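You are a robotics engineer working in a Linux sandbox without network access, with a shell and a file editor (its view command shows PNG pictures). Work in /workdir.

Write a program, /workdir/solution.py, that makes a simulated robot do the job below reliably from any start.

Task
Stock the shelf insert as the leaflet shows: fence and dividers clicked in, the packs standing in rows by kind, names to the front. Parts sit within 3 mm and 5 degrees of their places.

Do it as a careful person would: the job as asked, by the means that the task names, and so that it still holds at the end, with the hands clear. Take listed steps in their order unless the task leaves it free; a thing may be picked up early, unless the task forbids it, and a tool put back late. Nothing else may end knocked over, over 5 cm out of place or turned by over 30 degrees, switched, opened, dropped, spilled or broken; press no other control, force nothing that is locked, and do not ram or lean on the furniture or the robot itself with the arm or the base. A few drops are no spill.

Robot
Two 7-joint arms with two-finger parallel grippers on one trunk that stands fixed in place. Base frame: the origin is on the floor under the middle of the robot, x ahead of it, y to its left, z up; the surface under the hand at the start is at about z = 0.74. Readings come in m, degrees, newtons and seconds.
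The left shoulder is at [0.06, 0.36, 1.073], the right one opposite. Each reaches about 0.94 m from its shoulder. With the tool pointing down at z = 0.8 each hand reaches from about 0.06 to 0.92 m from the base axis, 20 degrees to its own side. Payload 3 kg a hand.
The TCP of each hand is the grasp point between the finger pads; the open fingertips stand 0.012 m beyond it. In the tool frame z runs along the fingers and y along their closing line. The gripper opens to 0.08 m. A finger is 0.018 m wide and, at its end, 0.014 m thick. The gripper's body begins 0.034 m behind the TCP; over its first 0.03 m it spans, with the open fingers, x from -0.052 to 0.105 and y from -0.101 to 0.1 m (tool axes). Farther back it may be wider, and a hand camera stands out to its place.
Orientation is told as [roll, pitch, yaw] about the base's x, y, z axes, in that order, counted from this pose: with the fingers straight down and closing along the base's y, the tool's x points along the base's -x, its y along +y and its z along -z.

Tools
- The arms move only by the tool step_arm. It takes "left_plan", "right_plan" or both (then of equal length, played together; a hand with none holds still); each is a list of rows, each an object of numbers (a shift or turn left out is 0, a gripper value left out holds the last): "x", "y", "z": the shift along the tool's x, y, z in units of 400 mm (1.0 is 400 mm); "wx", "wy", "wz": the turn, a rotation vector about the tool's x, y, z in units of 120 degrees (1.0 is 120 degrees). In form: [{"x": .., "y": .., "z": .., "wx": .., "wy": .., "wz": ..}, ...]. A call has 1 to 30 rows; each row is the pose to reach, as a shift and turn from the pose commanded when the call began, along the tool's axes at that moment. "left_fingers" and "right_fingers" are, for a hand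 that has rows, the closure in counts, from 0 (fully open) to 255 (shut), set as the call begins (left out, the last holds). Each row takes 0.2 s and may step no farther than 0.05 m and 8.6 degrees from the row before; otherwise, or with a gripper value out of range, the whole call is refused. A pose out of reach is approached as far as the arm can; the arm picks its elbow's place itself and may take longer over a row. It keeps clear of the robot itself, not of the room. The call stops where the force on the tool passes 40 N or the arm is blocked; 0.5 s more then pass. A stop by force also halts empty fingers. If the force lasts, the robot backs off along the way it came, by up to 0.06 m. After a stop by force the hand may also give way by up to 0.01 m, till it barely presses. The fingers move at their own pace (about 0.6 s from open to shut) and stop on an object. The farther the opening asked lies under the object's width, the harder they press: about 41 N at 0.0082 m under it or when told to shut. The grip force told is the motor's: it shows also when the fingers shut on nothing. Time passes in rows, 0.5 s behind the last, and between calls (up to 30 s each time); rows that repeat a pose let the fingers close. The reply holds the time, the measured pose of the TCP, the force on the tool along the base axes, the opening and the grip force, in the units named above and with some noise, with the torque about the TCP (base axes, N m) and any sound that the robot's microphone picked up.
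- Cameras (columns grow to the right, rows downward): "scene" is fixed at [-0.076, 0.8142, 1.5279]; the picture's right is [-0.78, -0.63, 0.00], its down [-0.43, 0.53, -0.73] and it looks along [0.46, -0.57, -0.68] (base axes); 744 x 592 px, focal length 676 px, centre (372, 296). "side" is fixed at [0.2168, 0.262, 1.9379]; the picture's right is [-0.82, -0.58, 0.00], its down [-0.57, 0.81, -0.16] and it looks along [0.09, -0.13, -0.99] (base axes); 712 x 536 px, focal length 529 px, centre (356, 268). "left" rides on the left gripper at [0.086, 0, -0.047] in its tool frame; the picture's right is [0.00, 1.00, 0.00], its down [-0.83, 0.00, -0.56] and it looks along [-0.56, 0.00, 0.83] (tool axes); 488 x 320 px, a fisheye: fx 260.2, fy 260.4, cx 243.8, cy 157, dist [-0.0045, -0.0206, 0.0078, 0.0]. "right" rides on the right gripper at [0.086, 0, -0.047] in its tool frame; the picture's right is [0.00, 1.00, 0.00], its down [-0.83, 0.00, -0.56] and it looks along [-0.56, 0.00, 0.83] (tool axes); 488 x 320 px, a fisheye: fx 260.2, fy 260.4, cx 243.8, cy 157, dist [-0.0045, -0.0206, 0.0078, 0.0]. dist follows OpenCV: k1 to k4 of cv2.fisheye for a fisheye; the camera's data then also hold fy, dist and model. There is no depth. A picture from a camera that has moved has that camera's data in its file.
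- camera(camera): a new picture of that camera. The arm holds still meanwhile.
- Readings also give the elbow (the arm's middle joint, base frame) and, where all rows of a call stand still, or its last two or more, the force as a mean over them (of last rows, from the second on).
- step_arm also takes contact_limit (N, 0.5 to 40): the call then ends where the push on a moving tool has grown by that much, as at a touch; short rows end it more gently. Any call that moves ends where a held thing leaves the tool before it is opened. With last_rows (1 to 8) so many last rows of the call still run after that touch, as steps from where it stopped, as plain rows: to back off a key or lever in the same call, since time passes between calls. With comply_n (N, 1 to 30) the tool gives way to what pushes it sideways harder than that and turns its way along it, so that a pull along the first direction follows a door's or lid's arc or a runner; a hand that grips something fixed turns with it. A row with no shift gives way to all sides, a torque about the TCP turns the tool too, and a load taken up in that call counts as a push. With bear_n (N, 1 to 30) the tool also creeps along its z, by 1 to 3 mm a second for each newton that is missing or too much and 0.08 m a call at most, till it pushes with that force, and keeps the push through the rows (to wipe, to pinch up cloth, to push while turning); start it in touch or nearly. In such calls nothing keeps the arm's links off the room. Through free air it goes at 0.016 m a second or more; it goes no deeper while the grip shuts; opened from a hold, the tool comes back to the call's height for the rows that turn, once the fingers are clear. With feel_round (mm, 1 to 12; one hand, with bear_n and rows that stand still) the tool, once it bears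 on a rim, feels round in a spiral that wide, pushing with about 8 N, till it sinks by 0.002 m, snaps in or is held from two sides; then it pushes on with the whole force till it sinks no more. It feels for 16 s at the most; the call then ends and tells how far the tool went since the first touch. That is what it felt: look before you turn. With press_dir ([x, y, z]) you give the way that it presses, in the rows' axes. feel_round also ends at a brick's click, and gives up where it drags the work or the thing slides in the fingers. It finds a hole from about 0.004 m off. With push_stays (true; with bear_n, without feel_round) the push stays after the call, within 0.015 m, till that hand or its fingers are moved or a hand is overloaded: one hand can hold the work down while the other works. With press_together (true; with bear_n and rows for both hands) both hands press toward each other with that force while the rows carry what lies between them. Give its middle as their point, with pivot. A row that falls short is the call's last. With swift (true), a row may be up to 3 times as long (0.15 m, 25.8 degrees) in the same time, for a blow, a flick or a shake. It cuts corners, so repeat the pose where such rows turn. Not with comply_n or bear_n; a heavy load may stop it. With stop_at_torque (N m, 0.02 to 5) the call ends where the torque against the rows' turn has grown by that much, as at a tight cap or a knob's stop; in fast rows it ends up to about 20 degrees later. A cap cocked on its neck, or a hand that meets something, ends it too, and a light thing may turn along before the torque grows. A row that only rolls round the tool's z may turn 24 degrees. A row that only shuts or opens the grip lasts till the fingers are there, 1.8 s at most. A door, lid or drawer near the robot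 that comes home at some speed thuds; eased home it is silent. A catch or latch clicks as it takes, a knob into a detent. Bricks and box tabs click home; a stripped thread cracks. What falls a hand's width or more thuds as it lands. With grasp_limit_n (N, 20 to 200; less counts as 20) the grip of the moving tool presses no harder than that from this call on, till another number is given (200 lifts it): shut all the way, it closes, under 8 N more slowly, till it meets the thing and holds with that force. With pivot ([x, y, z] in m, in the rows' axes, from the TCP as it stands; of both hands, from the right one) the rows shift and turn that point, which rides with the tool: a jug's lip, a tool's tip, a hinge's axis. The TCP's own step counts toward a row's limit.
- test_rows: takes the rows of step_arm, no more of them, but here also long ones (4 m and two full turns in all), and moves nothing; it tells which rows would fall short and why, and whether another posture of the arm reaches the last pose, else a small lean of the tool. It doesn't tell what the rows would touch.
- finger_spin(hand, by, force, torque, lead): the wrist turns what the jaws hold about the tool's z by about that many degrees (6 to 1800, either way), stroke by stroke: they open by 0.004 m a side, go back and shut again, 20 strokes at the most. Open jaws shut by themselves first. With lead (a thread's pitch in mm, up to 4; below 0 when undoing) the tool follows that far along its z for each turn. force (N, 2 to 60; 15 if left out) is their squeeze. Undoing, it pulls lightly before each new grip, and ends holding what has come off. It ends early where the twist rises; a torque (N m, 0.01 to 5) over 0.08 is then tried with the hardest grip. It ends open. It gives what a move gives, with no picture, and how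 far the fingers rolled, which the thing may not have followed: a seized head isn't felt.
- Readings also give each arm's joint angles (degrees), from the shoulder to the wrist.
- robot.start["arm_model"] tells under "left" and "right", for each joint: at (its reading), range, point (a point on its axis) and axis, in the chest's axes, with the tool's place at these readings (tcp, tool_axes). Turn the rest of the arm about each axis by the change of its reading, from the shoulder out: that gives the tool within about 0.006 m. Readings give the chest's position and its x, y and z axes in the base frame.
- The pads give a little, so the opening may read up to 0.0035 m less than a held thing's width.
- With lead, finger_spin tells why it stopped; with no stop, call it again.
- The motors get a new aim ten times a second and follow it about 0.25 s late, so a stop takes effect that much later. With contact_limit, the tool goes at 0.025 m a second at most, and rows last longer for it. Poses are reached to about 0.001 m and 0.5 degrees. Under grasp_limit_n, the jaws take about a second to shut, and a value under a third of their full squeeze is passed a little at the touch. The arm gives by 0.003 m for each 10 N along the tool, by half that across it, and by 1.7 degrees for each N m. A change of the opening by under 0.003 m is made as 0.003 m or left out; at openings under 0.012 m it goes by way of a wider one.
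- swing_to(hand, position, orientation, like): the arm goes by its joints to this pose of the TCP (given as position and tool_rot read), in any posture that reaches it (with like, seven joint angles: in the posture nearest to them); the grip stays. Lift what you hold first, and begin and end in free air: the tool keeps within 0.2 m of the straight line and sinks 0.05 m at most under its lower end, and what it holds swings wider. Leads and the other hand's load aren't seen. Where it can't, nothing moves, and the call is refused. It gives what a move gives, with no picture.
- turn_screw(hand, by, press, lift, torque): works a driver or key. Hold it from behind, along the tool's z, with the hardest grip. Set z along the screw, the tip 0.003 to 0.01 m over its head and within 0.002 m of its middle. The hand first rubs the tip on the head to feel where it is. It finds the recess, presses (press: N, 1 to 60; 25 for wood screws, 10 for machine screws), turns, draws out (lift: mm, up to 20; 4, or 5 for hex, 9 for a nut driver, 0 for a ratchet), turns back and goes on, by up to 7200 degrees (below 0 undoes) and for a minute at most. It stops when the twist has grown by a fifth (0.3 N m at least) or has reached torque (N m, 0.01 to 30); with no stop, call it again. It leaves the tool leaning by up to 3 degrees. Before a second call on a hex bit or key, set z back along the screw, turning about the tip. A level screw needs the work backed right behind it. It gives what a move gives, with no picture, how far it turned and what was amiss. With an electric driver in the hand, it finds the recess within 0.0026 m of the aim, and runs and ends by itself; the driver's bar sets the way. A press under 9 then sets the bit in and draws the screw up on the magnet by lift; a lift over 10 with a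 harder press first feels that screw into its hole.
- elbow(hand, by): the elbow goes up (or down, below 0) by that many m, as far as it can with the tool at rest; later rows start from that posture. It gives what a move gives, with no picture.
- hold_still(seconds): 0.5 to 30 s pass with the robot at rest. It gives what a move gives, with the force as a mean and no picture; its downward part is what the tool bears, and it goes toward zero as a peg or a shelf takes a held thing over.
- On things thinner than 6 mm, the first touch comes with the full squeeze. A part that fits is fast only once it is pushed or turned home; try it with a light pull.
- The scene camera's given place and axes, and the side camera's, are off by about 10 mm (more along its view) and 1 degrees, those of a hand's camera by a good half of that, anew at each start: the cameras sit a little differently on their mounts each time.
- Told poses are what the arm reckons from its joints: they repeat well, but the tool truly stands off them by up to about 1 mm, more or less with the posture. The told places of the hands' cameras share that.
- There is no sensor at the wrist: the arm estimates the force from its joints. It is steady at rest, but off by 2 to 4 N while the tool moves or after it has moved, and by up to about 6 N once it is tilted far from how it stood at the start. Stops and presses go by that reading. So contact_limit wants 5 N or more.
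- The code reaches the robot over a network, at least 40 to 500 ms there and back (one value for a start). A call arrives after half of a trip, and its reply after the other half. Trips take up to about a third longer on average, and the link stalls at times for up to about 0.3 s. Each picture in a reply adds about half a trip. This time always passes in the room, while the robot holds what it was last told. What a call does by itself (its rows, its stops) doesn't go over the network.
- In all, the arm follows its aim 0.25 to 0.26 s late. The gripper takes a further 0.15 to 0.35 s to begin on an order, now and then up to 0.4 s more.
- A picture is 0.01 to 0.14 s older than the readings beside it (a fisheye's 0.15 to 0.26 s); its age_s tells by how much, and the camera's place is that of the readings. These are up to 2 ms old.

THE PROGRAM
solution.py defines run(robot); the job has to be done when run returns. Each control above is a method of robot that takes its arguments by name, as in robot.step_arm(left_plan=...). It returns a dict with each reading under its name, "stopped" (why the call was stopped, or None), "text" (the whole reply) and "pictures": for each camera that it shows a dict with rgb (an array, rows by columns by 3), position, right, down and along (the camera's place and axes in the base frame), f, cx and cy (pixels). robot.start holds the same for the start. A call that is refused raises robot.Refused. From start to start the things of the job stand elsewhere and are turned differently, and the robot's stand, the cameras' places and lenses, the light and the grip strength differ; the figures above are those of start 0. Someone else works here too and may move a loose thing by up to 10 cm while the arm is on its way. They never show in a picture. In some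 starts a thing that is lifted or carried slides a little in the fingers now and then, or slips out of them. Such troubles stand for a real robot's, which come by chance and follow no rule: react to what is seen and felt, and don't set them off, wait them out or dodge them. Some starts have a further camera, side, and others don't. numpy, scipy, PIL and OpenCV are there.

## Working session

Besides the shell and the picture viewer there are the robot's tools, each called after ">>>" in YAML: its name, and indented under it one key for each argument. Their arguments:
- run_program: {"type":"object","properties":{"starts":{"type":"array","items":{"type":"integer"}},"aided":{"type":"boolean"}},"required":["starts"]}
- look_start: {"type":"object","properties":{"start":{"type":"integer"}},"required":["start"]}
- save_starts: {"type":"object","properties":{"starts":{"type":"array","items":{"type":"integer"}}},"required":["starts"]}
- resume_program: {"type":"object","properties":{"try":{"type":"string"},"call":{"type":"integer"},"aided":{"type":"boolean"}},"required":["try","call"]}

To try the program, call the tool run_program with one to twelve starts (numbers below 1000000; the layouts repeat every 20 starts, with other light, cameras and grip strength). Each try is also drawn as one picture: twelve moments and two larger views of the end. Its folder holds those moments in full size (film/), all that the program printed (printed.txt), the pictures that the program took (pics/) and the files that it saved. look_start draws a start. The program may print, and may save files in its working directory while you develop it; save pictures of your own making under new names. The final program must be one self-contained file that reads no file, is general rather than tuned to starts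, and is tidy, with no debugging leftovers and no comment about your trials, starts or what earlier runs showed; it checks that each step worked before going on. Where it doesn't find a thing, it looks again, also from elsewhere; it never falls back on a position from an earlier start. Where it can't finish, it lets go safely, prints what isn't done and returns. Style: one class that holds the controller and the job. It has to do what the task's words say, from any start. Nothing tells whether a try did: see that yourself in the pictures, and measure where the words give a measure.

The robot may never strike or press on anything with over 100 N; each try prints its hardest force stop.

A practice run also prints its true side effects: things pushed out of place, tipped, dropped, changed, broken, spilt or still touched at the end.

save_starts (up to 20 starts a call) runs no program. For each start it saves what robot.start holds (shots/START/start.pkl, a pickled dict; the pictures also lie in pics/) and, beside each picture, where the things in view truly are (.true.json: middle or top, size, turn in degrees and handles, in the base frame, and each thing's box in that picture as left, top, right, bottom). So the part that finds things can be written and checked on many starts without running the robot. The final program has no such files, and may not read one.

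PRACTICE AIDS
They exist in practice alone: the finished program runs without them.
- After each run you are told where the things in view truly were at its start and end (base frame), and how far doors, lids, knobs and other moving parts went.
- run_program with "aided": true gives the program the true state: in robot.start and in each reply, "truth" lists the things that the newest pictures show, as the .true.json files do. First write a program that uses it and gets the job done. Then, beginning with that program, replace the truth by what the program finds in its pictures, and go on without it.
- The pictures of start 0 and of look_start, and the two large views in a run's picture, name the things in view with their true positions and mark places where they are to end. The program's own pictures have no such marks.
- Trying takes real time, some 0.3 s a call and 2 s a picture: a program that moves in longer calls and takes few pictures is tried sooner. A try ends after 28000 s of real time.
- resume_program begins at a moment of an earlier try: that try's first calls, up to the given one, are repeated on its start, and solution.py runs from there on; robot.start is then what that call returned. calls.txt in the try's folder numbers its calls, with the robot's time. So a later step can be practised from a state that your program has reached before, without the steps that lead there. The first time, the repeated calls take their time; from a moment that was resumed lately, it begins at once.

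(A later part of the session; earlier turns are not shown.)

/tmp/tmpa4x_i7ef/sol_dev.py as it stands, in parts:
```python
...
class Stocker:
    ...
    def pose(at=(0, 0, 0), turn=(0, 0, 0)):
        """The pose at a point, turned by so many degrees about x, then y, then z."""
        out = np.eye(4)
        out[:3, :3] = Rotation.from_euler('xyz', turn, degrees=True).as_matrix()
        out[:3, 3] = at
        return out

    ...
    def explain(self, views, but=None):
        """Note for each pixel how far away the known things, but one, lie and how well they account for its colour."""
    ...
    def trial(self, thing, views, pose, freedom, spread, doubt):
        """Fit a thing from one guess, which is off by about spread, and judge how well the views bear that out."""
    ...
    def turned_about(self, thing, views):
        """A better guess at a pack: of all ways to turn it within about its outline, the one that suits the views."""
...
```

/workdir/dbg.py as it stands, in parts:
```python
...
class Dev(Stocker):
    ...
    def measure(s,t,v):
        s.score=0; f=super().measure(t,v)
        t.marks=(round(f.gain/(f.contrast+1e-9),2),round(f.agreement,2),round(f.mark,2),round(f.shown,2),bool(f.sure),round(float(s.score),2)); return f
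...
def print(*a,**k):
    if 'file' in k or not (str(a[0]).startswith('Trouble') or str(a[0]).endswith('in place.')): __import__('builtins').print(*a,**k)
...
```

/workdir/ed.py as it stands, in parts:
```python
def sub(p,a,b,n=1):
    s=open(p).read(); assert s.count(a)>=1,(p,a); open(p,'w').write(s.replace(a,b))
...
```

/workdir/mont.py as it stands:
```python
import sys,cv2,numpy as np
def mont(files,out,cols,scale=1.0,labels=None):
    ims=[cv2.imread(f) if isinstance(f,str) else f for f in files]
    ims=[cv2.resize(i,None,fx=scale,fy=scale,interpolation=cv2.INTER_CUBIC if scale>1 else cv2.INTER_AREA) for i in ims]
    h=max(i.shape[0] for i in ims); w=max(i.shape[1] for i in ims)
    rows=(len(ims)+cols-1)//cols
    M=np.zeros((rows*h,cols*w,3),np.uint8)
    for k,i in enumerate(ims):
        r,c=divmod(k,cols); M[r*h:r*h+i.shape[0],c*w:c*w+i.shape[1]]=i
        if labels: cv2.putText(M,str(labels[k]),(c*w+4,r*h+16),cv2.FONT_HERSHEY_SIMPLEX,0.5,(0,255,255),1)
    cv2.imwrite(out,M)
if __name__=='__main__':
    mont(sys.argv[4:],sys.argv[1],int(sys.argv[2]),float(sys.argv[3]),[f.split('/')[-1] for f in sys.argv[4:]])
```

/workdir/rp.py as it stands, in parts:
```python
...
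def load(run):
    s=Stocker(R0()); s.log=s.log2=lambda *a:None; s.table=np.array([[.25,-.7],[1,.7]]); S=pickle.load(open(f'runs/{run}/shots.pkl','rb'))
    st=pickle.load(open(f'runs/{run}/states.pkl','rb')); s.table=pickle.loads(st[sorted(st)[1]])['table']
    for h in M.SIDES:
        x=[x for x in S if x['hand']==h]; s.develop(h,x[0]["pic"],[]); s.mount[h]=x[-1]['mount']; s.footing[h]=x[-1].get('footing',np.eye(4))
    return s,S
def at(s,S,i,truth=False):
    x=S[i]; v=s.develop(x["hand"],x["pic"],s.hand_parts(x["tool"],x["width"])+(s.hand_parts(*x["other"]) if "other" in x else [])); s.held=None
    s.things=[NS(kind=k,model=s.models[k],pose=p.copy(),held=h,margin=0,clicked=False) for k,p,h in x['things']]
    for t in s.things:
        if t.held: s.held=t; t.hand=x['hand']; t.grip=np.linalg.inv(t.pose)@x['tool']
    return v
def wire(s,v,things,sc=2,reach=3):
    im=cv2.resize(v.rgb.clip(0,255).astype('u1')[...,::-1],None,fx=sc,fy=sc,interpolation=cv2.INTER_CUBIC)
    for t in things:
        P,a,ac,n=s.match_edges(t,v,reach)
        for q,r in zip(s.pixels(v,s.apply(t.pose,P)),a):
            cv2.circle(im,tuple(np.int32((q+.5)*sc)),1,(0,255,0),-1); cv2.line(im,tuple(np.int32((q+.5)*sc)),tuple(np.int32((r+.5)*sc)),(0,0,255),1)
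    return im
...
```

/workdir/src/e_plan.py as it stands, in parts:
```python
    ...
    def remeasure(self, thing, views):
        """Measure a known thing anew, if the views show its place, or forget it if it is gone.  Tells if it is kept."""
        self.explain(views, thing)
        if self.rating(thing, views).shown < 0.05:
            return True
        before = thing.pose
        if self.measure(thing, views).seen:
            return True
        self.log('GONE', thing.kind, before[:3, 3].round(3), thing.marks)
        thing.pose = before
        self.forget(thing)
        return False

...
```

View /workdir/runs/026_start5012/film.png

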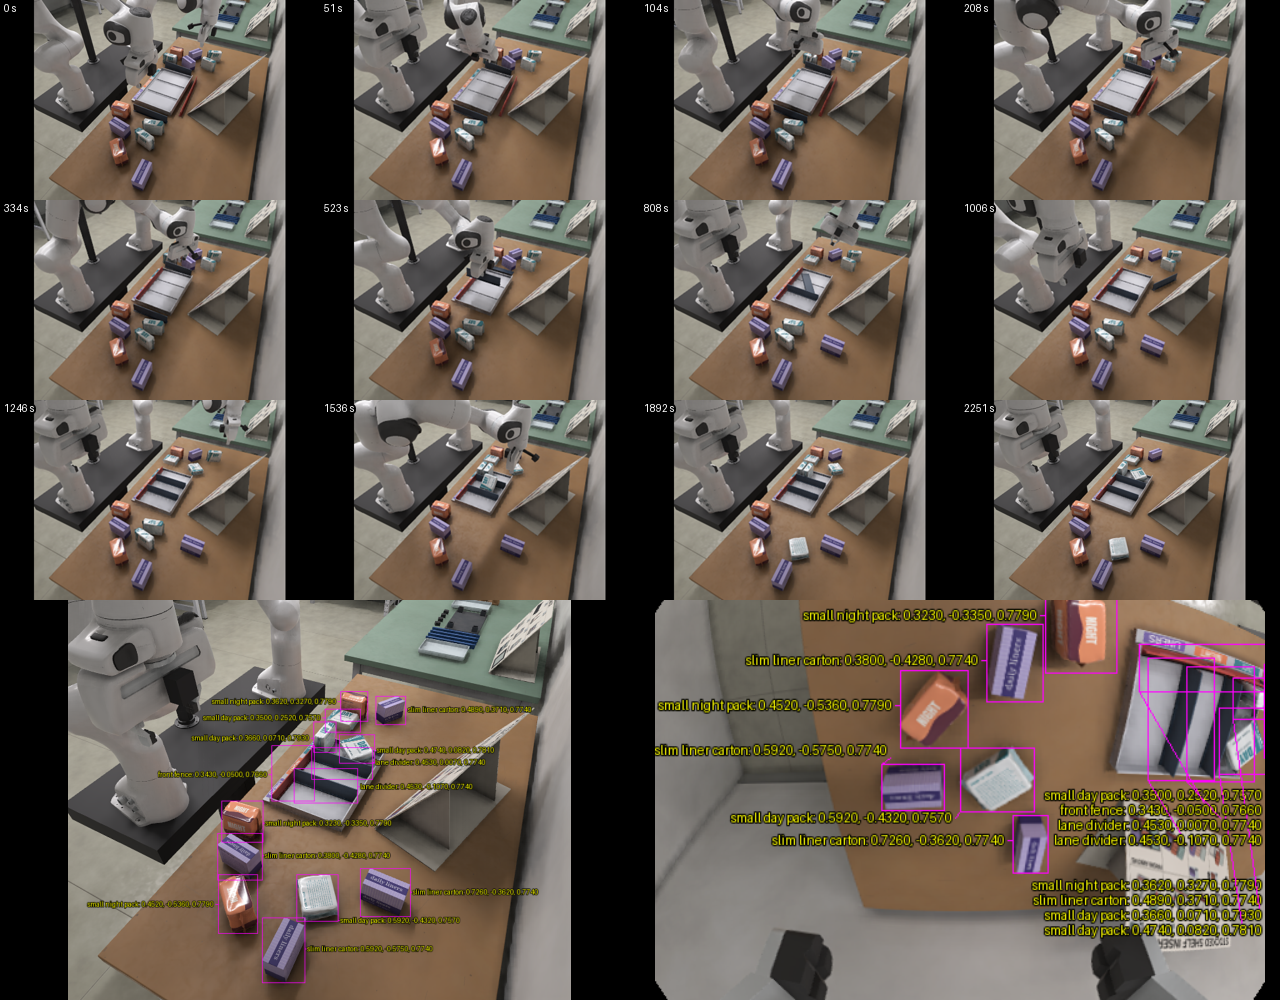

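```bash
cd /workdir && sed -n 150,479p src/c_see.py
```

```text
        offset = offsets[best] + 0.25 * (before - after) / (before - 2 * top + after - 1e-9)
        found = peaks[row, best] & (response[row, best] > 0.01 + 0.02 * np.linalg.norm(expected, axis=1))
        return thing.model.edges[use[found], :3], (at[use] + across * offset[:, None])[found], across[found], len(use)

    def edge_misses(self, pose, views, matches):
        """By how many pixels the edges of a thing at a pose miss their matches in the views."""
        return np.concatenate([((self.pixels(view, self.apply(pose, points)) - at) * across).sum(1)
                               for view, (points, at, across, _) in zip(views, matches)])

    @staticmethod
    def solve(misses, slack, tolerance):
        """Robust least squares: the parameters, each expected within its slack, that bring the misses to zero."""
        value = np.zeros(len(slack))
        base = misses(value)
        slopes = np.transpose([(misses(row * 1e-5) - base) / 1e-5 for row in np.eye(len(slack))]) * slack
        for width in tolerance * np.array([4, 2, 1, 1, 1, 1]):
            weighted = slopes.T / (1 + ((base + slopes @ value) / width) ** 2) / 25
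            value = -np.linalg.solve(weighted @ slopes + np.eye(len(slack)), weighted @ base)
        return value * slack, base + slopes @ value

    def fit(self, thing, views, freedom):
        """Move the thing onto its edges in the views.  Gives the share of them that fit."""
        for reach in 4, 2.5, 2:
            matches = [self.match_edges(thing, view, reach) for view in views]
            if sum(len(match[0]) for match in matches) < 15:
                return 0
            step, left = self.solve(lambda step: self.edge_misses(self.nudged(thing.pose, step), views, matches),
                                    freedom * np.repeat((0.02, 0.3), 3), max(0.5, reach / 4))
            thing.pose = self.nudged(thing.pose, step)
        return (np.abs(left) < 1.5).sum() / sum(match[3] for match in matches)

    def calibrate(self, hand, views, thing):
        """Find how a hand's camera truly sits from how it sees a thing that stands still."""
        for reach in 9, 6, 4, 3, 2, 2:
            matches = [self.match_edges(thing, view, reach) for view in views]
            mount, pose = self.mount[hand], thing.pose

            def misses(step):
                self.mount[hand] = mount @ self.nudged(np.eye(4), step[:6])
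                thing.pose = self.nudged(pose, step[6:])
                return self.edge_misses(thing.pose, views, matches)

            step, left = self.solve(misses, 0.02 * np.r_[FREE, LEVEL], max(0.5, reach / 4))
            misses(step)
        return (np.abs(left) < 1.5).sum() / (sum(match[3] for match in matches) + 1)

    def resting(self, kind):
        """The pose of a thing that stands as it should on the table's plane."""
        return self.pose((0, 0, TABLE_Z - self.models[kind].low[2]))

    def best_views(self, views, point, count):
        """The views that show the surroundings of a point largest."""
        around = point + np.array(list(product((-0.03, 0.03), (-0.03, 0.03), (0.02,))))
        sizes = []
        for view in views:
            _, shown, distance = self.lookup(view, self.apply(np.linalg.inv(self.camera(view)), around))
            sizes.append((shown / distance).sum())
        return [views[index] for index in np.argsort(sizes)[::-1][:count] if sizes[index] > 0]

    def shows_face(self, thing):
        """Whether a soft pack is best measured by the face that looks up: if upright, or white in the white insert."""
        upright, flat = thing.pose[2, 2] > 0.999, abs(thing.pose[2, 1]) > 0.999
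        return upright or flat and thing.kind == 'day' and self.in_insert(thing.pose)

    def match_face(self, thing, views, slack=0.012, turns=np.arange(-9, 9.1, 0.75)):
        """Shift and turn a level pack to where the face that looks up matches the explained views best.

        Gives how well it does.  A top is known by its print, a larger face also by the shade around it.
        """
        if not views:
            return 0
        model, pitch = thing.model, 0.0005
        face = max(FACES, key=lambda face: thing.pose[2, :3] @ FACES[face][0])
        frame = np.eye(4)
        frame[:3, :3] = np.roll(FACES[face], -1, 0).T
        half = np.abs(model.high @ frame[:3, :3])
        reach = half[:2] + (-0.003 if face == 'top' else 0.005)
        along, across = (np.arange(-count, count + 1) for count in np.int32(reach / pitch))
        ink = model.prints.get(face, np.full((720, 720), 255))[360 + across[:, None], 360 + along]
        around = np.maximum(np.abs(across[:, None]) * pitch - half[1], np.abs(along) * pitch - half[0]) > -0.001
        light = np.float32(1 - 0.4 * around)[..., None]
        colours = self.palette[np.where((ink < 255) & ~around, ink, model.base)] * light
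        pattern = cv2.GaussianBlur(self.tones(np.log(colours + 6)) * np.float32(TONE_WEIGHTS), (0, 0), 1.5)

        more = round(slack / pitch)
        wider = (np.arange(ticks[0] - more, ticks[-1] + more + 1) * pitch for ticks in (along, across))
        grid = np.stack(np.meshgrid(*wider, half[2]), -1)[:, :, 0]
        points, flat, total = self.apply(thing.pose @ frame, grid), 0, 0
        for view in views:
            local = self.apply(np.linalg.inv(self.camera(view)), points)
            _, shown, distance = self.lookup(view, local)
            weight = (shown * np.maximum(self.camera(view)[2, 3] - points[..., 2], 0) ** 2 / distance ** 4)[..., None]
            colours = cv2.remap(view.rgb, np.float32(self.project(view.lens, local)), None, cv2.INTER_LINEAR)
            flat, total = flat + weight * self.tones(np.log(colours + 6)), total + weight
        mean = flat.sum((0, 1)) / (total.sum() + 1e-9)
        flat = np.float32((flat + mean * 1e-6) / (total + 1e-6) * TONE_WEIGHTS)

        size = flat.shape[1::-1]
        warps = [cv2.getRotationMatrix2D((np.array(size) - 1) / 2, float(turn), 1) for turn in turns]
        scores = np.array([cv2.matchTemplate(cv2.warpAffine(flat, warp, size, borderMode=cv2.BORDER_REPLICATE), pattern,
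                                             cv2.TM_CCOEFF_NORMED) for warp in warps])
        near_best = np.maximum(scores - scores.max() + 0.01, 0)
        patches = ndimage.label(near_best, np.ones((3, 3, 3)))[0]
        turn, row, column = ndimage.center_of_mass(near_best, patches, patches.flat[scores.argmax()])
        thing.pose = (thing.pose @ frame @ self.pose(turn=(0, 0, np.interp(turn, range(len(turns)), turns)))
                      @ self.pose(((column - more) * pitch, (row - more) * pitch, 0)) @ np.linalg.inv(frame))
        return scores.max()

    def levelled(self, thing, pose):
        """A pose turned so that the side of the thing that looks down most is level."""
        soles = thing.model.soles @ pose[:3, :3].T
        turn = Rotation.align_vectors([(0, 0, -1)], [soles[soles[:, 2].argmin()]])[0]
        return self.nudged(pose, (0, 0, 0, *turn.as_rotvec()))

    def settled(self, thing, pose, slack=0.012):
        """The pose near a given one in which a thing would rest flat on the table or in the insert, or None."""
        if thing.kind not in STEPS:
            return pose
        if (thing.model.soles @ pose[2, :3]).min() > -0.97:
            return None
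        pose = self.levelled(thing, pose)
        floors = [0] if not self.in_insert(pose) else [FLOOR] if thing.kind in LANES else [GROOVE, FLOOR]
        gap = min((self.apply(pose, thing.model.corners)[:, 2].min() - TABLE_Z - floor for floor in floors), key=abs)
        return self.raised(pose, -gap) if abs(gap) < slack else None

    def trial(self, thing, views, pose, freedom, spread, doubt):
        """Fit a thing from one guess, which is off by about spread, and judge how well the views bear that out."""
        if spread:
            pose = self.evolve(thing.model, pose[None], views, freedom * np.repeat((spread, spread * 10), 3))
        thing.pose = pose
        share = self.fit(thing, views, freedom)
        found, (read, due) = self.rating(thing, views), self.read_print(thing.model, thing.pose, views)
        found.pose, found.mark = thing.pose, share - doubt
        coloured = found.shown > 0.03 and found.gain > 0.15 * found.contrast and found.agreement > 0.5
        glossy = thing.kind in BLADES and share > 0.7 and found.agreement > 0.2  # its edges tell more than its colour
        found.seen = coloured or glossy
        found.sure = (coloured and found.gain > 0.08 * found.shown and found.agreement > 0.55
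                      and read > 0.2 * due - 1e-6 and share > EDGE_SHARES.get(thing.kind, 0.62))
        return found

    def measure(self, thing, views):
        """Bring a thing from about the right pose to where the explained views show it, at rest if that suits them.

        Gives the best trial, which tells whether the thing is seen there, and whether that is sure.
        """
        start, rest, trials = thing.pose, self.settled(thing, thing.pose), []

        def best():
            shown = max(trial.shown for trial in trials) + 1e-9
            return max(trials, key=lambda trial: trial.mark + trial.gain / shown)

        def attempt(pose, freedom, spread, doubt):
            if pose is not None:
                trials.append(self.trial(thing, views, pose, freedom, spread, doubt))

        attempt(rest, LEVEL, 0, 0)
        attempt(rest, LEVEL, 0.005, 0.03)
        if not any(trial.sure for trial in trials):
            attempt(rest, LEVEL, 0.016, 0.06)
        if thing.kind in BLADES and (start[2, 2] < 0.999 or not any(trial.sure for trial in trials)):
            heading = np.degrees(np.arctan2(start[1, 0], start[0, 0]))
            for roll in 0, LYING, -LYING:
                attempt(self.settled(thing, self.pose(start[:3, 3], (roll, 0, heading)), 0.03), LEVEL, 0.007, 0.03)
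        if trials and thing.kind in BLADES:
            for pose in [best().pose @ self.pose((shift, 0, 0)) for shift in (-0.016, -0.008, 0.008, 0.016)]:
                attempt(pose, LEVEL, 0, 0.02)
        if thing.kind in STEPS and not any(trial.sure and trial.gain > 0.4 * trial.contrast for trial in trials):
            attempt(start, FREE, 0, 0.3)
            attempt(start, FREE, 0.006, 0.33)
            attempt(self.settled(thing, thing.pose), LEVEL, 0.002, 0.06)
        found = best()
        if thing.kind in SOFT:
            for pose in [found.pose] if found.sure or rest is None else [found.pose, rest]:
                thing.pose = pose
                if self.shows_face(thing) and self.match_face(thing, views) > MATCH:
                    found.pose, found.seen = thing.pose, True
                    break
        thing.pose = found.pose
        return found

    def read_print(self, model, pose, views):
        """How much of a model's print the views show at a pose, and how much they would if it were there."""
        ink = self.tones(np.log(self.palette[model.tints] + 6)) * TONE_WEIGHTS
        inner = (np.abs(model.points) > model.high - 0.005).sum(1) == 1
        read = due = 0
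        for view in views:
            local = np.linalg.inv(self.camera(view)) @ pose
            spots = self.apply(local, model.points)
            cells, shown, distance = self.lookup(view, spots)
            facing = -((model.normals @ local[:3, :3].T) * spots).sum(1) / distance
            for normal, _, _ in FACES.values():
                on = shown & inner & (facing > 0.3) & (model.normals @ normal > 0.95)
                if on.sum() > 20:
                    pattern = ink[on] - ink[on].mean(0)
                    weight = (facing[on] * 0.3 / distance[on]).mean() / 100
                    read += weight * (pattern * view.tones[cells][on] * TONE_WEIGHTS).sum()
                    due += weight * (pattern ** 2).sum()
        return read, due

    def orient(self, thing, views, level):
        """Of the poses in which a pack has the same outline, take the one whose print suits the views best.

        Gives the margin by which it does.
        """
        if thing.kind not in LANES:
            return np.inf
        turns = ((0, 0, 0), (0, 0, 180), (180, 0, 0), (0, 180, 0))[:2 if level else 4]
        poses = [thing.pose @ self.pose(turn=turn) for turn in turns]
        marks = [np.dot(self.read_print(thing.model, pose, views), (1, -0.35)) for pose in poses]
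        marks[0] += thing.margin
        thing.pose = poses[np.argmax(marks)]
        return np.ptp(np.sort(marks)[-2:])

    def new_thing(self, kind, pose):
        """A thing on the map; its margin tells how sure it is which way it faces."""
        return SimpleNamespace(kind=kind, model=self.models[kind], pose=pose, margin=0, clicked=False,
                               tries=0, slides=0)

    def guesses(self, kind, views, level):
        """Rough poses for a thing of a kind where the views show its colour unexplained, the likeliest first."""
        model, rest, freedom = self.models[kind], self.resting(kind), LEVEL if level else FREE
        heights = [rest[2, 3]] if level else TABLE_Z + np.arange(0.01, 0.14, 0.014)
        grid = np.stack(np.meshgrid(*(np.arange(*ends, 0.01) for ends in self.table.T), heights, indexing='ij'), -1)
        width = np.sqrt(np.prod((model.high - model.low)[:2]))
        tints = np.flatnonzero(np.bincount(model.tints) > 0.07 * len(model.tints))
        untried, known = np.ones(grid.shape[:3]), None
        while True:
            if known != len(self.things):
                known = len(self.things)
                self.explain(views)
                votes, count = np.zeros((2, *untried.shape))
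                for view in views:
                    cells, shown, _ = self.lookup(view, self.apply(np.linalg.inv(self.camera(view)), grid))
                    votes += shown * cv2.blur(np.maximum(view.odds[..., tints].sum(2) - view.known, 0), (3, 3))[cells]
                    count += shown
                evidence = ndimage.gaussian_filter(votes / (count + 1), (width * 30, width * 30, 0.7))
            cell = np.unravel_index((evidence * untried).argmax(), untried.shape)
            if evidence[cell] * untried[cell] < 0.04:
                return
            untried[np.linalg.norm(grid - grid[cell], axis=-1) < 0.7 * width] = 0
            near = self.best_views(views, grid[cell], 6)
            poses = np.tile(rest, (1000 if level else 4000, 1, 1))
            turns = Rotation.from_euler('z', self.random.uniform(0, 360, (len(poses), 1)), degrees=True)
            if not level:
                sides = Rotation.create_group('O')[self.random.integers(24, size=len(poses))]
                leans = self.random.normal(size=(len(poses), 3)) * self.random.choice((0, 0.4), (len(poses), 1))
                turns = turns * Rotation.from_rotvec(leans) * sides
            poses[:, :3, :3] = turns.as_matrix() @ rest[:3, :3]
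            spread = model.radius / 6
            poses[:, :3, 3] = grid[cell] + self.random.normal(size=(len(poses), 3)) * spread * (1, 1, not level)
            pose = self.evolve(model, poses, near, freedom * np.repeat((spread, 0.15), 3), 4)
            thing = self.new_thing(kind, pose)
            self.orient(thing, views, level)
            thing.trial = self.measure(thing, near)
            self.orient(thing, views, level)
            self.log2(kind, level, thing.trial.sure, thing.pose[:3, 3].round(3), thing.marks, evidence[cell].round(2))
            yield thing

    def turned_about(self, thing, views):
        """A better guess at a pack: of all ways to turn it within about its outline, the one that suits the views."""
        self.explain(views)
        near, spread, others = self.best_views(views, thing.pose[:3, 3], 8), np.repeat((0.01, 0.2), 3), []
        for turn in Rotation.create_group('O').as_rotvec():
            start = thing.pose @ self.nudged(np.eye(4), (0, 0, 0, *turn))
            others.append(self.new_thing(thing.kind, self.evolve(thing.model, start[None], near, spread)))
        others.sort(key=lambda other: -self.rating(other, near).gain)
        for other in others[:8]:
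            other.trial = self.measure(other, near)
            self.orient(other, views, False)
            self.log2('turned', False, other.trial.sure, other.pose[:3, 3].round(3), other.marks, other.pose[2, :3].round(2))
        return max(others[:8], key=lambda other: (other.trial.sure,
                                                  other.trial.mark + other.trial.gain / (other.trial.shown + 1e-9)))

    def find_insert(self, hand, views):
        """Find the insert: the white thing whose edges agree best in all views, once the camera is calibrated on it."""
        found = []
        for guess, turn in product(list(islice(self.guesses('insert', views, True), 3)), (0, 180)):
            insert = self.new_thing('insert', guess.pose @ self.pose(turn=(0, 0, turn)))
            found.append((self.calibrate(hand, views, insert), insert))
            self.log2('insert', found[-1][0], True, insert.pose[:3, 3].round(3), (0,0,0), turn)
            self.mount[hand] = np.eye(4)
        if not found:
            raise RuntimeError('the insert was not found')
        return max(found, key=lambda pair: pair[0])[1]

    def find_leaflet(self, views):
        """Put the leaflet's stand on the map, to keep clear of it."""
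        guesses = list(islice(self.guesses('leaflet', views, True), 4))
        guesses.sort(key=lambda guess: guess.trial.gain / (guess.trial.shown + 0.05) + guess.trial.mark)
        self.things += guesses[-1:]

    def rests(self, thing, slack=0.012):
        """Whether a thing could be where it seems to: it neither hangs in the air nor sticks in another."""
        points = np.vstack((self.samples(thing), np.zeros(3)))
        return abs(self.room([thing.pose], points, self.but(thing))) < slack

    def missing(self, kind):
        return COUNTS[kind] - sum(thing.kind == kind for thing in self.things)

    def search(self, views, last=False):
        """Look in the views for the things whose places are not known: first standing, then lying anyhow.

        If there are no more views to be had, take the best guesses even if they are not sure.
        """
        doubtful = []
        for level, kind in product((True, False), COUNTS):
            if self.missing(kind):
                for thing in islice(self.guesses(kind, views, level), self.missing(kind) + 4):
                    if self.rests(thing):
                        (self.things if thing.trial.sure else doubtful).append(thing)
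                    if not self.missing(kind):
                        break
        for kind in filter(self.missing, LANES):
            likely = [thing for thing in doubtful if thing.kind == kind and thing.trial.seen]
            for thing in sorted(likely, key=lambda thing: -thing.trial.gain)[:2]:
                if self.missing(kind) and self.rests(thing := self.turned_about(thing, views)):
                    (self.things if thing.trial.sure else doubtful).append(thing)
        for thing in sorted(doubtful, key=lambda thing: -thing.trial.gain) if last else ():
            if self.missing(thing.kind) and thing.trial.seen:
                self.things.append(thing)
                self.remeasure(thing, self.best_views(views, thing.pose[:3, 3], 6))

    def find_table(self, views):
        """The rectangle that the table's top covers."""
        spots = []
        for view in views:
            eye, rays = self.camera(view)[:3, 3], self.rays(view, view.pixels[view.odds[..., 0].ravel() > 0.9])
            rays = rays[rays[:, 2] < -0.5]
            spots.append(eye[:2] + rays[:, :2] * (TABLE_Z - eye[2]) / rays[:, 2:])
        self.table = np.percentile(np.vstack(spots), (0.1, 99.9), axis=0)
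```

```bash
cd /workdir && grep -nE "^(==|examine|hover|TROUBLE|####|SLIP| guess|handover|PUT)" runs/026_start5015/log.txt | sed -n '/####.*day/,$p' | cut -c1-170 | tail -60; cat rp.py
```

```text
189:examine day (0.61 0.71 0.36 1.29 False 0) 0.009554 err[9.1 1.9 0 -90.3]tilt90
194:handover left 6.29 0 0.079 0.018 [(0.259 -0.966 0) (-0.027 0.011 -0)] [(-0.866 -0 -0.5) (0.032 0 0.032)] [-0.12 -0.59 -0.8] [0.2 0.89 -0.41]
195:hover (0.62 0.72 0.34 1.65 False 0) err[9.1 2 0 -90.2]tilt90 [0 0.1 0 0 -0 0]
204:TROUBLE the fingers did not take the day 1133 pic 147
207:== day [0.622 0.514 0.757] 1137 pic 147
208:examine day (0.55 0.67 0.34 0.35 False 0) 0.01204 err[9.7 2.6 0 89]tilt90
209:examine day (0.49 0.65 0.36 0.65 False 0) 0.006456 err[9.1 2.2 0 -90.5]tilt90
210:examine day (0.6 0.72 0.4 0.96 False 0) 0.008237 err[9.5 2.5 0 -90.5]tilt90
211:examine day (0.61 0.72 0.36 1.29 False 0) 0.007919 err[9.4 2.4 0 -90.6]tilt90
216:handover left 6.6 0 0.079 0.012 [(0.259 -0.966 0) (-0.029 0.017 -0)] [(-0.866 -0 -0.5) (0.033 0 0.005)] [-0.27 -0.48 -0.84] [0.62 0.71 -0.33]
217:hover (0.63 0.72 0.35 1.64 False 0) err[9.2 2.3 0 -90.8]tilt90 [-0.2 -0.1 0 -0 0 -0.2]
227:TROUBLE the fingers did not take the day 1205 pic 152
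230:== day [0.62 0.515 0.757] 1209 pic 152
231:examine day (0.52 0.65 0.34 0.35 False 0) 0.01691 err[10 1.7 0 90.1]tilt90
232:examine day (0.49 0.65 0.35 0.65 False 0) 0.007233 err[9.3 1.1 0 -89.8]tilt90
233:examine day (0.6 0.72 0.39 0.96 False 0) 0.006093 err[9.8 1.4 0 -89.6]tilt90
234:examine day (0.61 0.72 0.35 1.29 False 0) 0.006597 err[9.7 1.4 0 -89.7]tilt90
239:handover left 6.54 0 0.079 0.012 [(0.259 -0.966 0) (-0.029 0.017 -0)] [(-0.866 -0 -0.5) (0.033 0 0.019)] [-0.24 -0.4 -0.88] [0.47 0.84 -0.26]
240:hover (0.63 0.72 0.34 1.64 False 0) err[9.6 1.4 0 -89.8]tilt90 [-0.1 0 0 -0 0 -0.1]
249:TROUBLE the fingers did not take the day 1277 pic 157
252:== day [0.619 0.516 0.757] 1282 pic 157
253:examine day (0.53 0.66 0.34 0.34 False 0) 0.01482 err[10.1 2 0 89.9]tilt90
254:examine day (0.48 0.64 0.35 0.65 False 0) 0.008549 err[9.4 1.4 0 -90]tilt90
255:examine day (0.6 0.72 0.39 0.96 False 0) 0.007055 err[9.7 1.7 0 -89.9]tilt90
256:examine day (0.61 0.72 0.35 1.29 False 0) 0.007602 err[9.6 1.6 0 -90]tilt90
261:handover left 6.8 0 0.079 0.018 [(0.259 -0.966 0) (-0.027 0.011 -0)] [(-0.866 -0 -0.5) (0.04 0 0.023)] [0.33 -0.91 -0.25] [0.01 0.49 -0.87]
262:hover (0.62 0.72 0.35 1.65 False 0) err[9.6 1.7 0 -90]tilt90 [0 0.1 0 0 -0 0]
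271:TROUBLE the fingers did not take the day 1347 pic 162
274:== day [0.617 0.518 0.757] 1352 pic 162
275:examine day (0.54 0.67 0.34 0.35 False 0) 0.01385 err[9.8 0.5 0 89]tilt90
276:examine day (0.49 0.65 0.36 0.65 False 0) 0.008492 err[9.2 0.7 0 -90.7]tilt90
277:examine day (0.6 0.72 0.4 0.96 False 0) 0.009012 err[9.6 0.8 0 -90.8]tilt90
278:examine day (0.61 0.72 0.36 1.29 False 0) 0.007642 err[9.5 0.9 0 -90.9]tilt90
283:handover left 8.37 0 0.079 0.012 [(0.259 -0.966 0) (-0.029 0.017 -0)] [(-0.866 -0 -0.5) (0.04 0 0.023)] [0.59 -0.68 -0.43] [-0.31 0.55 -0.78]
284:hover (0.63 0.72 0.35 1.64 False 0) err[9.3 0.9 0 -91.3]tilt90 [-0.2 0 0 -0 0 -0.4]
293:TROUBLE the fingers did not take the day 1420 pic 167
296:== day [0.614 0.518 0.757] 1425 pic 167
297:examine day (0.54 0.66 0.35 0.35 False 0) 0.01166 err[9.3 1.3 0 89.9]tilt90
298:examine day (0.49 0.65 0.36 0.65 False 0) 0.01001 err[9 1.5 0 -90]tilt90
299:examine day (0.61 0.72 0.4 0.96 False 0) 0.0106 err[9.3 1.7 0 -90]tilt90
300:examine day (0.61 0.72 0.36 1.29 False 0) 0.009882 err[9 1.6 0 -90.2]tilt90
305:handover left 6.27 0 0.079 0.018 [(0.259 -0.966 0) (-0.027 0.011 -0)] [(-0.866 -0 -0.5) (0.033 0 0.005)] [0.74 -0.61 -0.28] [-0.29 0.41 -0.86]
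306:hover (0.63 0.72 0.34 1.65 False 0) err[9 1.7 0 -90.2]tilt90 [-0 0.1 0 -0 0 -0]
315:TROUBLE the fingers did not take the day 1490 pic 172
318:== day [0.612 0.519 0.757] 1494 pic 172
319:examine day (0.55 0.67 0.33 0.35 False 0) 0.01344 err[10.3 1.5 0 89.5]tilt90
320:examine day (0.5 0.65 0.35 0.65 False 0) 0.008694 err[9.3 1.2 0 -90.1]tilt90
321:examine day (0.61 0.72 0.39 0.96 False 0) 0.006868 err[9.7 1.4 0 -90]tilt90
322:examine day (0.62 0.72 0.34 1.29 False 0) 0.006853 err[9.4 1.3 0 -90.2]tilt90
327:handover left 9.69 0 0.079 0.018 [(0.259 -0.966 0) (-0.027 0.011 -0)] [(-0.866 -0 -0.5) (0.04 0 0.023)] [0.78 -0.57 -0.27] [-0.22 0.49 -0.84]
328:hover (0.63 0.72 0.34 1.65 False 0) err[9.2 1.3 0 -90.5]tilt90 [-0.2 0 0 -0 0 -0.2]
337:TROUBLE the fingers did not take the day 1558 pic 177
340:== day [0.61 0.519 0.757] 1563 pic 177
341:examine day (0.53 0.65 0.31 0.35 False 0) 0.01412 err[10.1 0.1 0 89.1]tilt90
342:examine day (0.49 0.64 0.36 0.65 False 0) 0.008243 err[9.6 0.1 0 -90.7]tilt90
343:examine day (0.6 0.72 0.39 0.96 False 0) 0.009139 err[9.9 0.4 0 -90.8]tilt90
344:examine day (0.61 0.72 0.36 1.29 False 0) 0.00914 err[9.8 0.4 0 -90.9]tilt90
349:handover left 7.05 0 0.079 0.018 [(0.259 -0.966 0) (-0.027 0.011 -0)] [(-0.866 -0 -0.5) (0.04 0 0.023)] [-0.35 -0.38 -0.86] [0.64 0.7 -0.31]
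350:hover (0.63 0.72 0.34 1.64 False 0) err[9.7 0.4 0 -91]tilt90 [-0.1 0.1 0 -0 0 -0.1]
360:TROUBLE the fingers did not take the day 1628 pic 182
from dev import *
from mont import mont
class R0:
    start={}
def load(run):
    s=Stocker(R0()); s.log=s.log2=lambda *a:None; s.table=np.array([[.25,-.7],[1,.7]]); S=pickle.load(open(f'runs/{run}/shots.pkl','rb'))
    st=pickle.load(open(f'runs/{run}/states.pkl','rb')); s.table=pickle.loads(st[sorted(st)[1]])['table']
    for h in M.SIDES:
        x=[x for x in S if x['hand']==h]; s.develop(h,x[0]["pic"],[]); s.mount[h]=x[-1]['mount']; s.footing[h]=x[-1].get('footing',np.eye(4))
    return s,S
def at(s,S,i,truth=False):
    x=S[i]; v=s.develop(x["hand"],x["pic"],s.hand_parts(x["tool"],x["width"])+(s.hand_parts(*x["other"]) if "other" in x else [])); s.held=None
    s.things=[NS(kind=k,model=s.models[k],pose=p.copy(),held=h,margin=0,clicked=False) for k,p,h in x['things']]
    for t in s.things:
        if t.held: s.held=t; t.hand=x['hand']; t.grip=np.linalg.inv(t.pose)@x['tool']
    return v
def wire(s,v,things,sc=2,reach=3):
    im=cv2.resize(v.rgb.clip(0,255).astype('u1')[...,::-1],None,fx=sc,fy=sc,interpolation=cv2.INTER_CUBIC)
    for t in things:
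        P,a,ac,n=s.match_edges(t,v,reach)
        for q,r in zip(s.pixels(v,s.apply(t.pose,P)),a):
            cv2.circle(im,tuple(np.int32((q+.5)*sc)),1,(0,255,0),-1); cv2.line(im,tuple(np.int32((q+.5)*sc)),tuple(np.int32((r+.5)*sc)),(0,0,255),1)
    return im
if __name__=='__main__':
    s,S=load(sys.argv[1]); ims=[]; idx=[int(a) for a in sys.argv[2:]]
    for i in idx: v=at(s,S,i); ims.append(wire(s,v,s.things,1.5))
    mont(ims,'v/m.png',2,labels=idx)
```

```bash
cd /workdir && cat ed.py; cat dev.py | head -30; sed -n 1,150p src/c_see.py | grep -n "def " ; grep -n "def explain" -A22 src/c_see.py; grep -nE "^(==|examine|hover|TROUBLE|####|SLIP| guess|GONE)" runs/026_start5015/log.txt | awk -F: '$1>150 && $1<190' | cut -c1-150
```

```text
def sub(p,a,b,n=1):
    s=open(p).read(); assert s.count(a)>=1,(p,a); open(p,'w').write(s.replace(a,b))
def cut(p,a,b,new):
    s=open(p).read(); i=s.index(a); j=s.index(b,i) if b else len(s); open(p,'w').write(s[:i]+new+s[j:])
A,B,C,D,E,F=['src/%s.py'%n for n in('a_head','b_geom','c_see','d_arm','e_plan','f_job')]
import glob,pickle,numpy as np,cv2,time
from types import SimpleNamespace as NS
src=''.join(open(f).read() for f in sorted(glob.glob('/workdir/src/*.py')))
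import os,tempfile; _d=tempfile.mkdtemp(); open(_d+'/sol_dev.py','w').write(src)
import sys; sys.path.insert(0,_d)
import sol_dev as M
from sol_dev import Stocker,Rotation
_m=Stocker.measure
def _mm(s,t,v):
    f=_m(s,t,v); t.marks=(f.gain/(f.contrast+1e-9),f.agreement,f.mark,f.shown); return f
Stocker.measure=_mm
KIND={'small day pack':'day','small night pack':'night','slim liner carton':'liner','front fence':'fence','lane divider':'divider','shelf insert':'insert','shelf insert leaflet':'leaflet'}
def true_pose(t):
    k=KIND[t['name']]; c=list(t['centre']); P=Stocker.pose
    if k=='insert': c[2]=.74
    if k=='leaflet': return P(c,(0,0,t['yaw']))@P((0,-0.02,0))
    if k=='divider':
        return P(c,(0,0,t['yaw']))@P(turn=(0,t['tilt'],0))@P(turn=(0,0,90))
    if k in('day','night') and t['tilt']==0 and c[2]<.78: c[2]=.7795
    return P(c,(0,0,t['yaw']))
def blank():
    s=Stocker.__new__(Stocker); s.random=np.random.default_rng(0)
    s.models={k:s.build_model(v,M.PRINTS.get(k,()),k=='leaflet') for k,v in M.SHAPES.items()}
    s.palette=np.float32(list(M.COLOURS.values())); s.mount={h:np.eye(4) for h in M.SIDES}; s.balance={}
    s.table=np.array([[.24,-.8],[1,.8]]); s.things=[]
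    return s
def mkview(s,sh):
    T=np.eye(4); T[:3,:3]=sh['pose'][1]; T[:3,3]=sh['pose'][0]
    p=sh['pic']; told=np.eye(4); told[:3]=np.array([p['right'],p['down'],p['along'],p['position']]).T
    C=np.eye(4); a=np.radians(34.18); C[:3]=np.array([[0,1,0],[-np.cos(a),0,-np.sin(a)],[-np.sin(a),0,np.cos(a)],[.086,0,-.047]]).T
2:    def tones(logarithms):
6:    def develop(self, hand, picture, hands):
33:    def hand_parts(self, tool, opening):
39:    def inside(view, pixels, margin=4):
46:    def explain(self, views, but=None):
64:    def lookup(self, view, points):
73:    def rate(self, model, poses, views, count=None):
94:    def rating(self, thing, views):
99:    def evolve(self, model, poses, views, spread, rounds=7):
112:    def match_edges(self, thing, view, reach):
46:    def explain(self, views, but=None):
47-        """Note for each pixel how far away the known things, but one, lie and how well they account for its colour."""
48-        for view in views:
49-            things = [thing for thing in self.things + view.hands if thing is not but]
50-            eye, rays = self.camera(view)[:3, 3], self.rays(view, view.pixels)
51-            depth, which, _, colour = self.trace(eye, rays, things)
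52-            odds, row = view.odds.reshape(len(rays), -1), np.arange(len(rays))
53-            base = np.array([thing.model.base for thing in things] + [0])[which]
54-            known = odds[row, colour] + FADED * odds[row, base] * (colour != base)
55-            spots = eye[:2] + rays[:, :2] * depth[:, None]
56-            beyond = (which < 0) & ((spots < self.table[0]) | (spots > self.table[1])).any(1)
57-            mottled = np.array([thing.kind in ('leaflet', 'finger', 'hand') for thing in things] + [False])
58-            vague = beyond | mottled[which]
59-            pale = vague & (odds[:, WHITE] > 0.7) & (len(self.things) > 1)  # floor, hands and leaflet
60-            known[vague], colour[vague] = 0.7, ANY
61-            known[pale], colour[pale] = odds[pale, WHITE], WHITE
62-            view.depth, view.known, view.colour = (part.reshape(view.odds.shape[:2]) for part in (depth, known, colour))
63-
64-    def lookup(self, view, points):
65-        """For points in a camera's axes: their cells in the view's maps and whether nothing known hides them."""
66-        pixels = self.project(view.lens, points)
67-        shown = self.inside(view, pixels)
68-        cells = np.int32(pixels * shown[..., None] / 2 + 0.5)
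159:TROUBLE the fingers did not take the day 992.1 pic 137
162:== day [0.622 0.511 0.757] 996.7 pic 137
163:examine day (0.53 0.66 0.35 0.34 False 0) 0.01239 err[9 2.4 0 89.6]tilt90
164:examine day (0.48 0.64 0.36 0.65 False 0) 0.008425 err[8.4 2.1 0 -90.2]tilt90
165:examine day (0.6 0.71 0.39 0.96 False 0) 0.009459 err[8.7 2.2 0 -90.2]tilt90
166:examine day (0.61 0.71 0.36 1.29 False 0) 0.009903 err[8.6 2.2 0 -90.3]tilt90
172:hover (0.62 0.72 0.35 1.65 False 0) err[8.6 2.3 0 -90.3]tilt90 [-0 0.1 0 -0 0 -0]
182:TROUBLE the fingers did not take the day 1062 pic 142
185:== day [0.622 0.513 0.757] 1067 pic 142
186:examine day (0.53 0.66 0.33 0.34 False 0) 0.01451 err[9.8 2.1 0 89.5]tilt90
187:examine day (0.49 0.64 0.35 0.65 False 0) 0.01034 err[9 1.7 0 -90.2]tilt90
188:examine day (0.6 0.72 0.39 0.96 False 0) 0.0105 err[9.3 2 0 -90.2]tilt90
189:examine day (0.61 0.71 0.36 1.29 False 0) 0.009554 err[9.1 1.9 0 -90.3]tilt90
```

```bash
cd /workdir && python - <<'E'
from ed import *
sub(C,"""        self.explain(views)
        near, spread, others""","""        self.explain(views, thing)
        near, spread, others""")
E
cat > s1.py <<'E'
from rp import *
s,S=load('026_start5015'); ims=[]
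for i0 in (137,152):
    views=[at(s,S,i) for i in range(i0,i0+4)]
    t=min((t for t in s.things if t.kind=='day'),key=lambda t:np.linalg.norm(t.pose[:2,3]-(.62,.515)))
    tr=[x for x in S[i0]['truth'] if x['name']=='small day pack' and x['tilt']]
    print(tr)
    s.explain(views,t); f=s.measure(t,views); print(t.pose.round(3),f.sure,t.marks)
    ims.append(wire(s,views[0],[t],1.5))
    s.log2=lambda *a:print('  ',*[np.round(x,2) if isinstance(x,tuple) else x for x in a])
    t0=time.time(); o=s.turned_about(t,views); print(o.pose.round(3),o.trial.sure,time.time()-t0)
    ims.append(wire(s,views[0],[o],1.5))
mont(ims,'v/m.png',2)
E
python s1.py
```

```text
[{'name': 'small day pack', 'centre': [0.613, 0.511, 0.757], 'size': [0.097, 0.035, 0.079], 'yaw': 49.0, 'tilt': 90, 'foot_top_z': [0.74, 0.775]}]
[[ 0.751  0.    -0.66   0.622]
 [-0.66   0.    -0.751  0.513]
 [-0.     1.     0.     0.757]
 [ 0.     0.     0.     1.   ]] False (np.float64(0.6071614520923988), np.float64(0.713940013593203), np.float64(0.358974358974359), np.float64(1.2893425104415521))
   turned False True [0.611 0.51  0.757] [0.82 0.84 0.64 1.81] [-0. -1.  0.]
   turned False False [0.612 0.511 0.749] [0.76 0.78 0.04 1.75] [-0.09 -0.94 -0.32]
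   turned False False [0.616 0.5   0.757] [0.56 0.65 0.14 1.78] [0. 1. 0.]
   turned False False [0.611 0.511 0.757] [0.61 0.62 0.32 1.68] [-0. -1.  0.]
   turned False False [0.612 0.511 0.749] [ 0.73  0.75 -0.01  1.58] [-0.   -0.91  0.42]
   turned False False [0.611 0.511 0.757] [0.52 0.63 0.14 1.71] [0. 1. 0.]
   turned False False [0.62  0.509 0.744] [ 0.64  0.69 -0.16  1.54] [-0.14  0.8  -0.58]
   turned False False [0.612 0.511 0.757] [0.7  0.71 0.48 1.3 ] [ 0. -1.  0.]
[[ 0.656 -0.    -0.755  0.611]
 [ 0.755  0.     0.656  0.51 ]
 [-0.    -1.     0.     0.757]
 [ 0.     0.     0.     1.   ]] True 8.796587944030762
[{'name': 'small day pack', 'centre': [0.609, 0.515, 0.757], 'size': [0.097, 0.035, 0.079], 'yaw': 45.0, 'tilt': 90, 'foot_top_z': [0.74, 0.775]}]
[[ 0.71   0.    -0.704  0.619]
 [-0.704  0.    -0.71   0.516]
 [-0.     1.     0.     0.757]
 [ 0.     0.     0.     1.   ]] False (np.float64(0.6123223685110559), np.float64(0.7181475827680538), np.float64(0.3512269938650307), np.float64(1.290749834302087))
   turned False True [0.608 0.514 0.757] [0.83 0.85 0.61 1.81] [ 0. -1.  0.]
   turned False True [0.611 0.514 0.753] [0.76 0.79 0.11 1.76] [-0.06 -0.93 -0.35]
   turned False False [0.613 0.513 0.744] [ 0.62  0.67 -0.16  1.53] [0.72 0.7  0.05]
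   turned False False [0.609 0.507 0.757] [0.58 0.65 0.15 1.8 ] [-0.  1.  0.]
   turned False False [0.608 0.515 0.757] [0.61 0.63 0.36 1.68] [-0. -1.  0.]
   turned False True [0.614 0.517 0.747] [0.73 0.76 0.19 1.63] [ 0.37 -0.93  0.05]
   turned False False [0.608 0.515 0.757] [0.7  0.72 0.48 1.3 ] [ 0. -1. -0.]
   turned False False [0.608 0.515 0.757] [0.53 0.64 0.14 1.72] [0. 1. 0.]
[[ 0.698  0.    -0.716  0.608]
 [ 0.716  0.     0.698  0.514]
 [ 0.    -1.     0.     0.757]
 [ 0.     0.     0.     1.   ]] True 8.599703550338745
```

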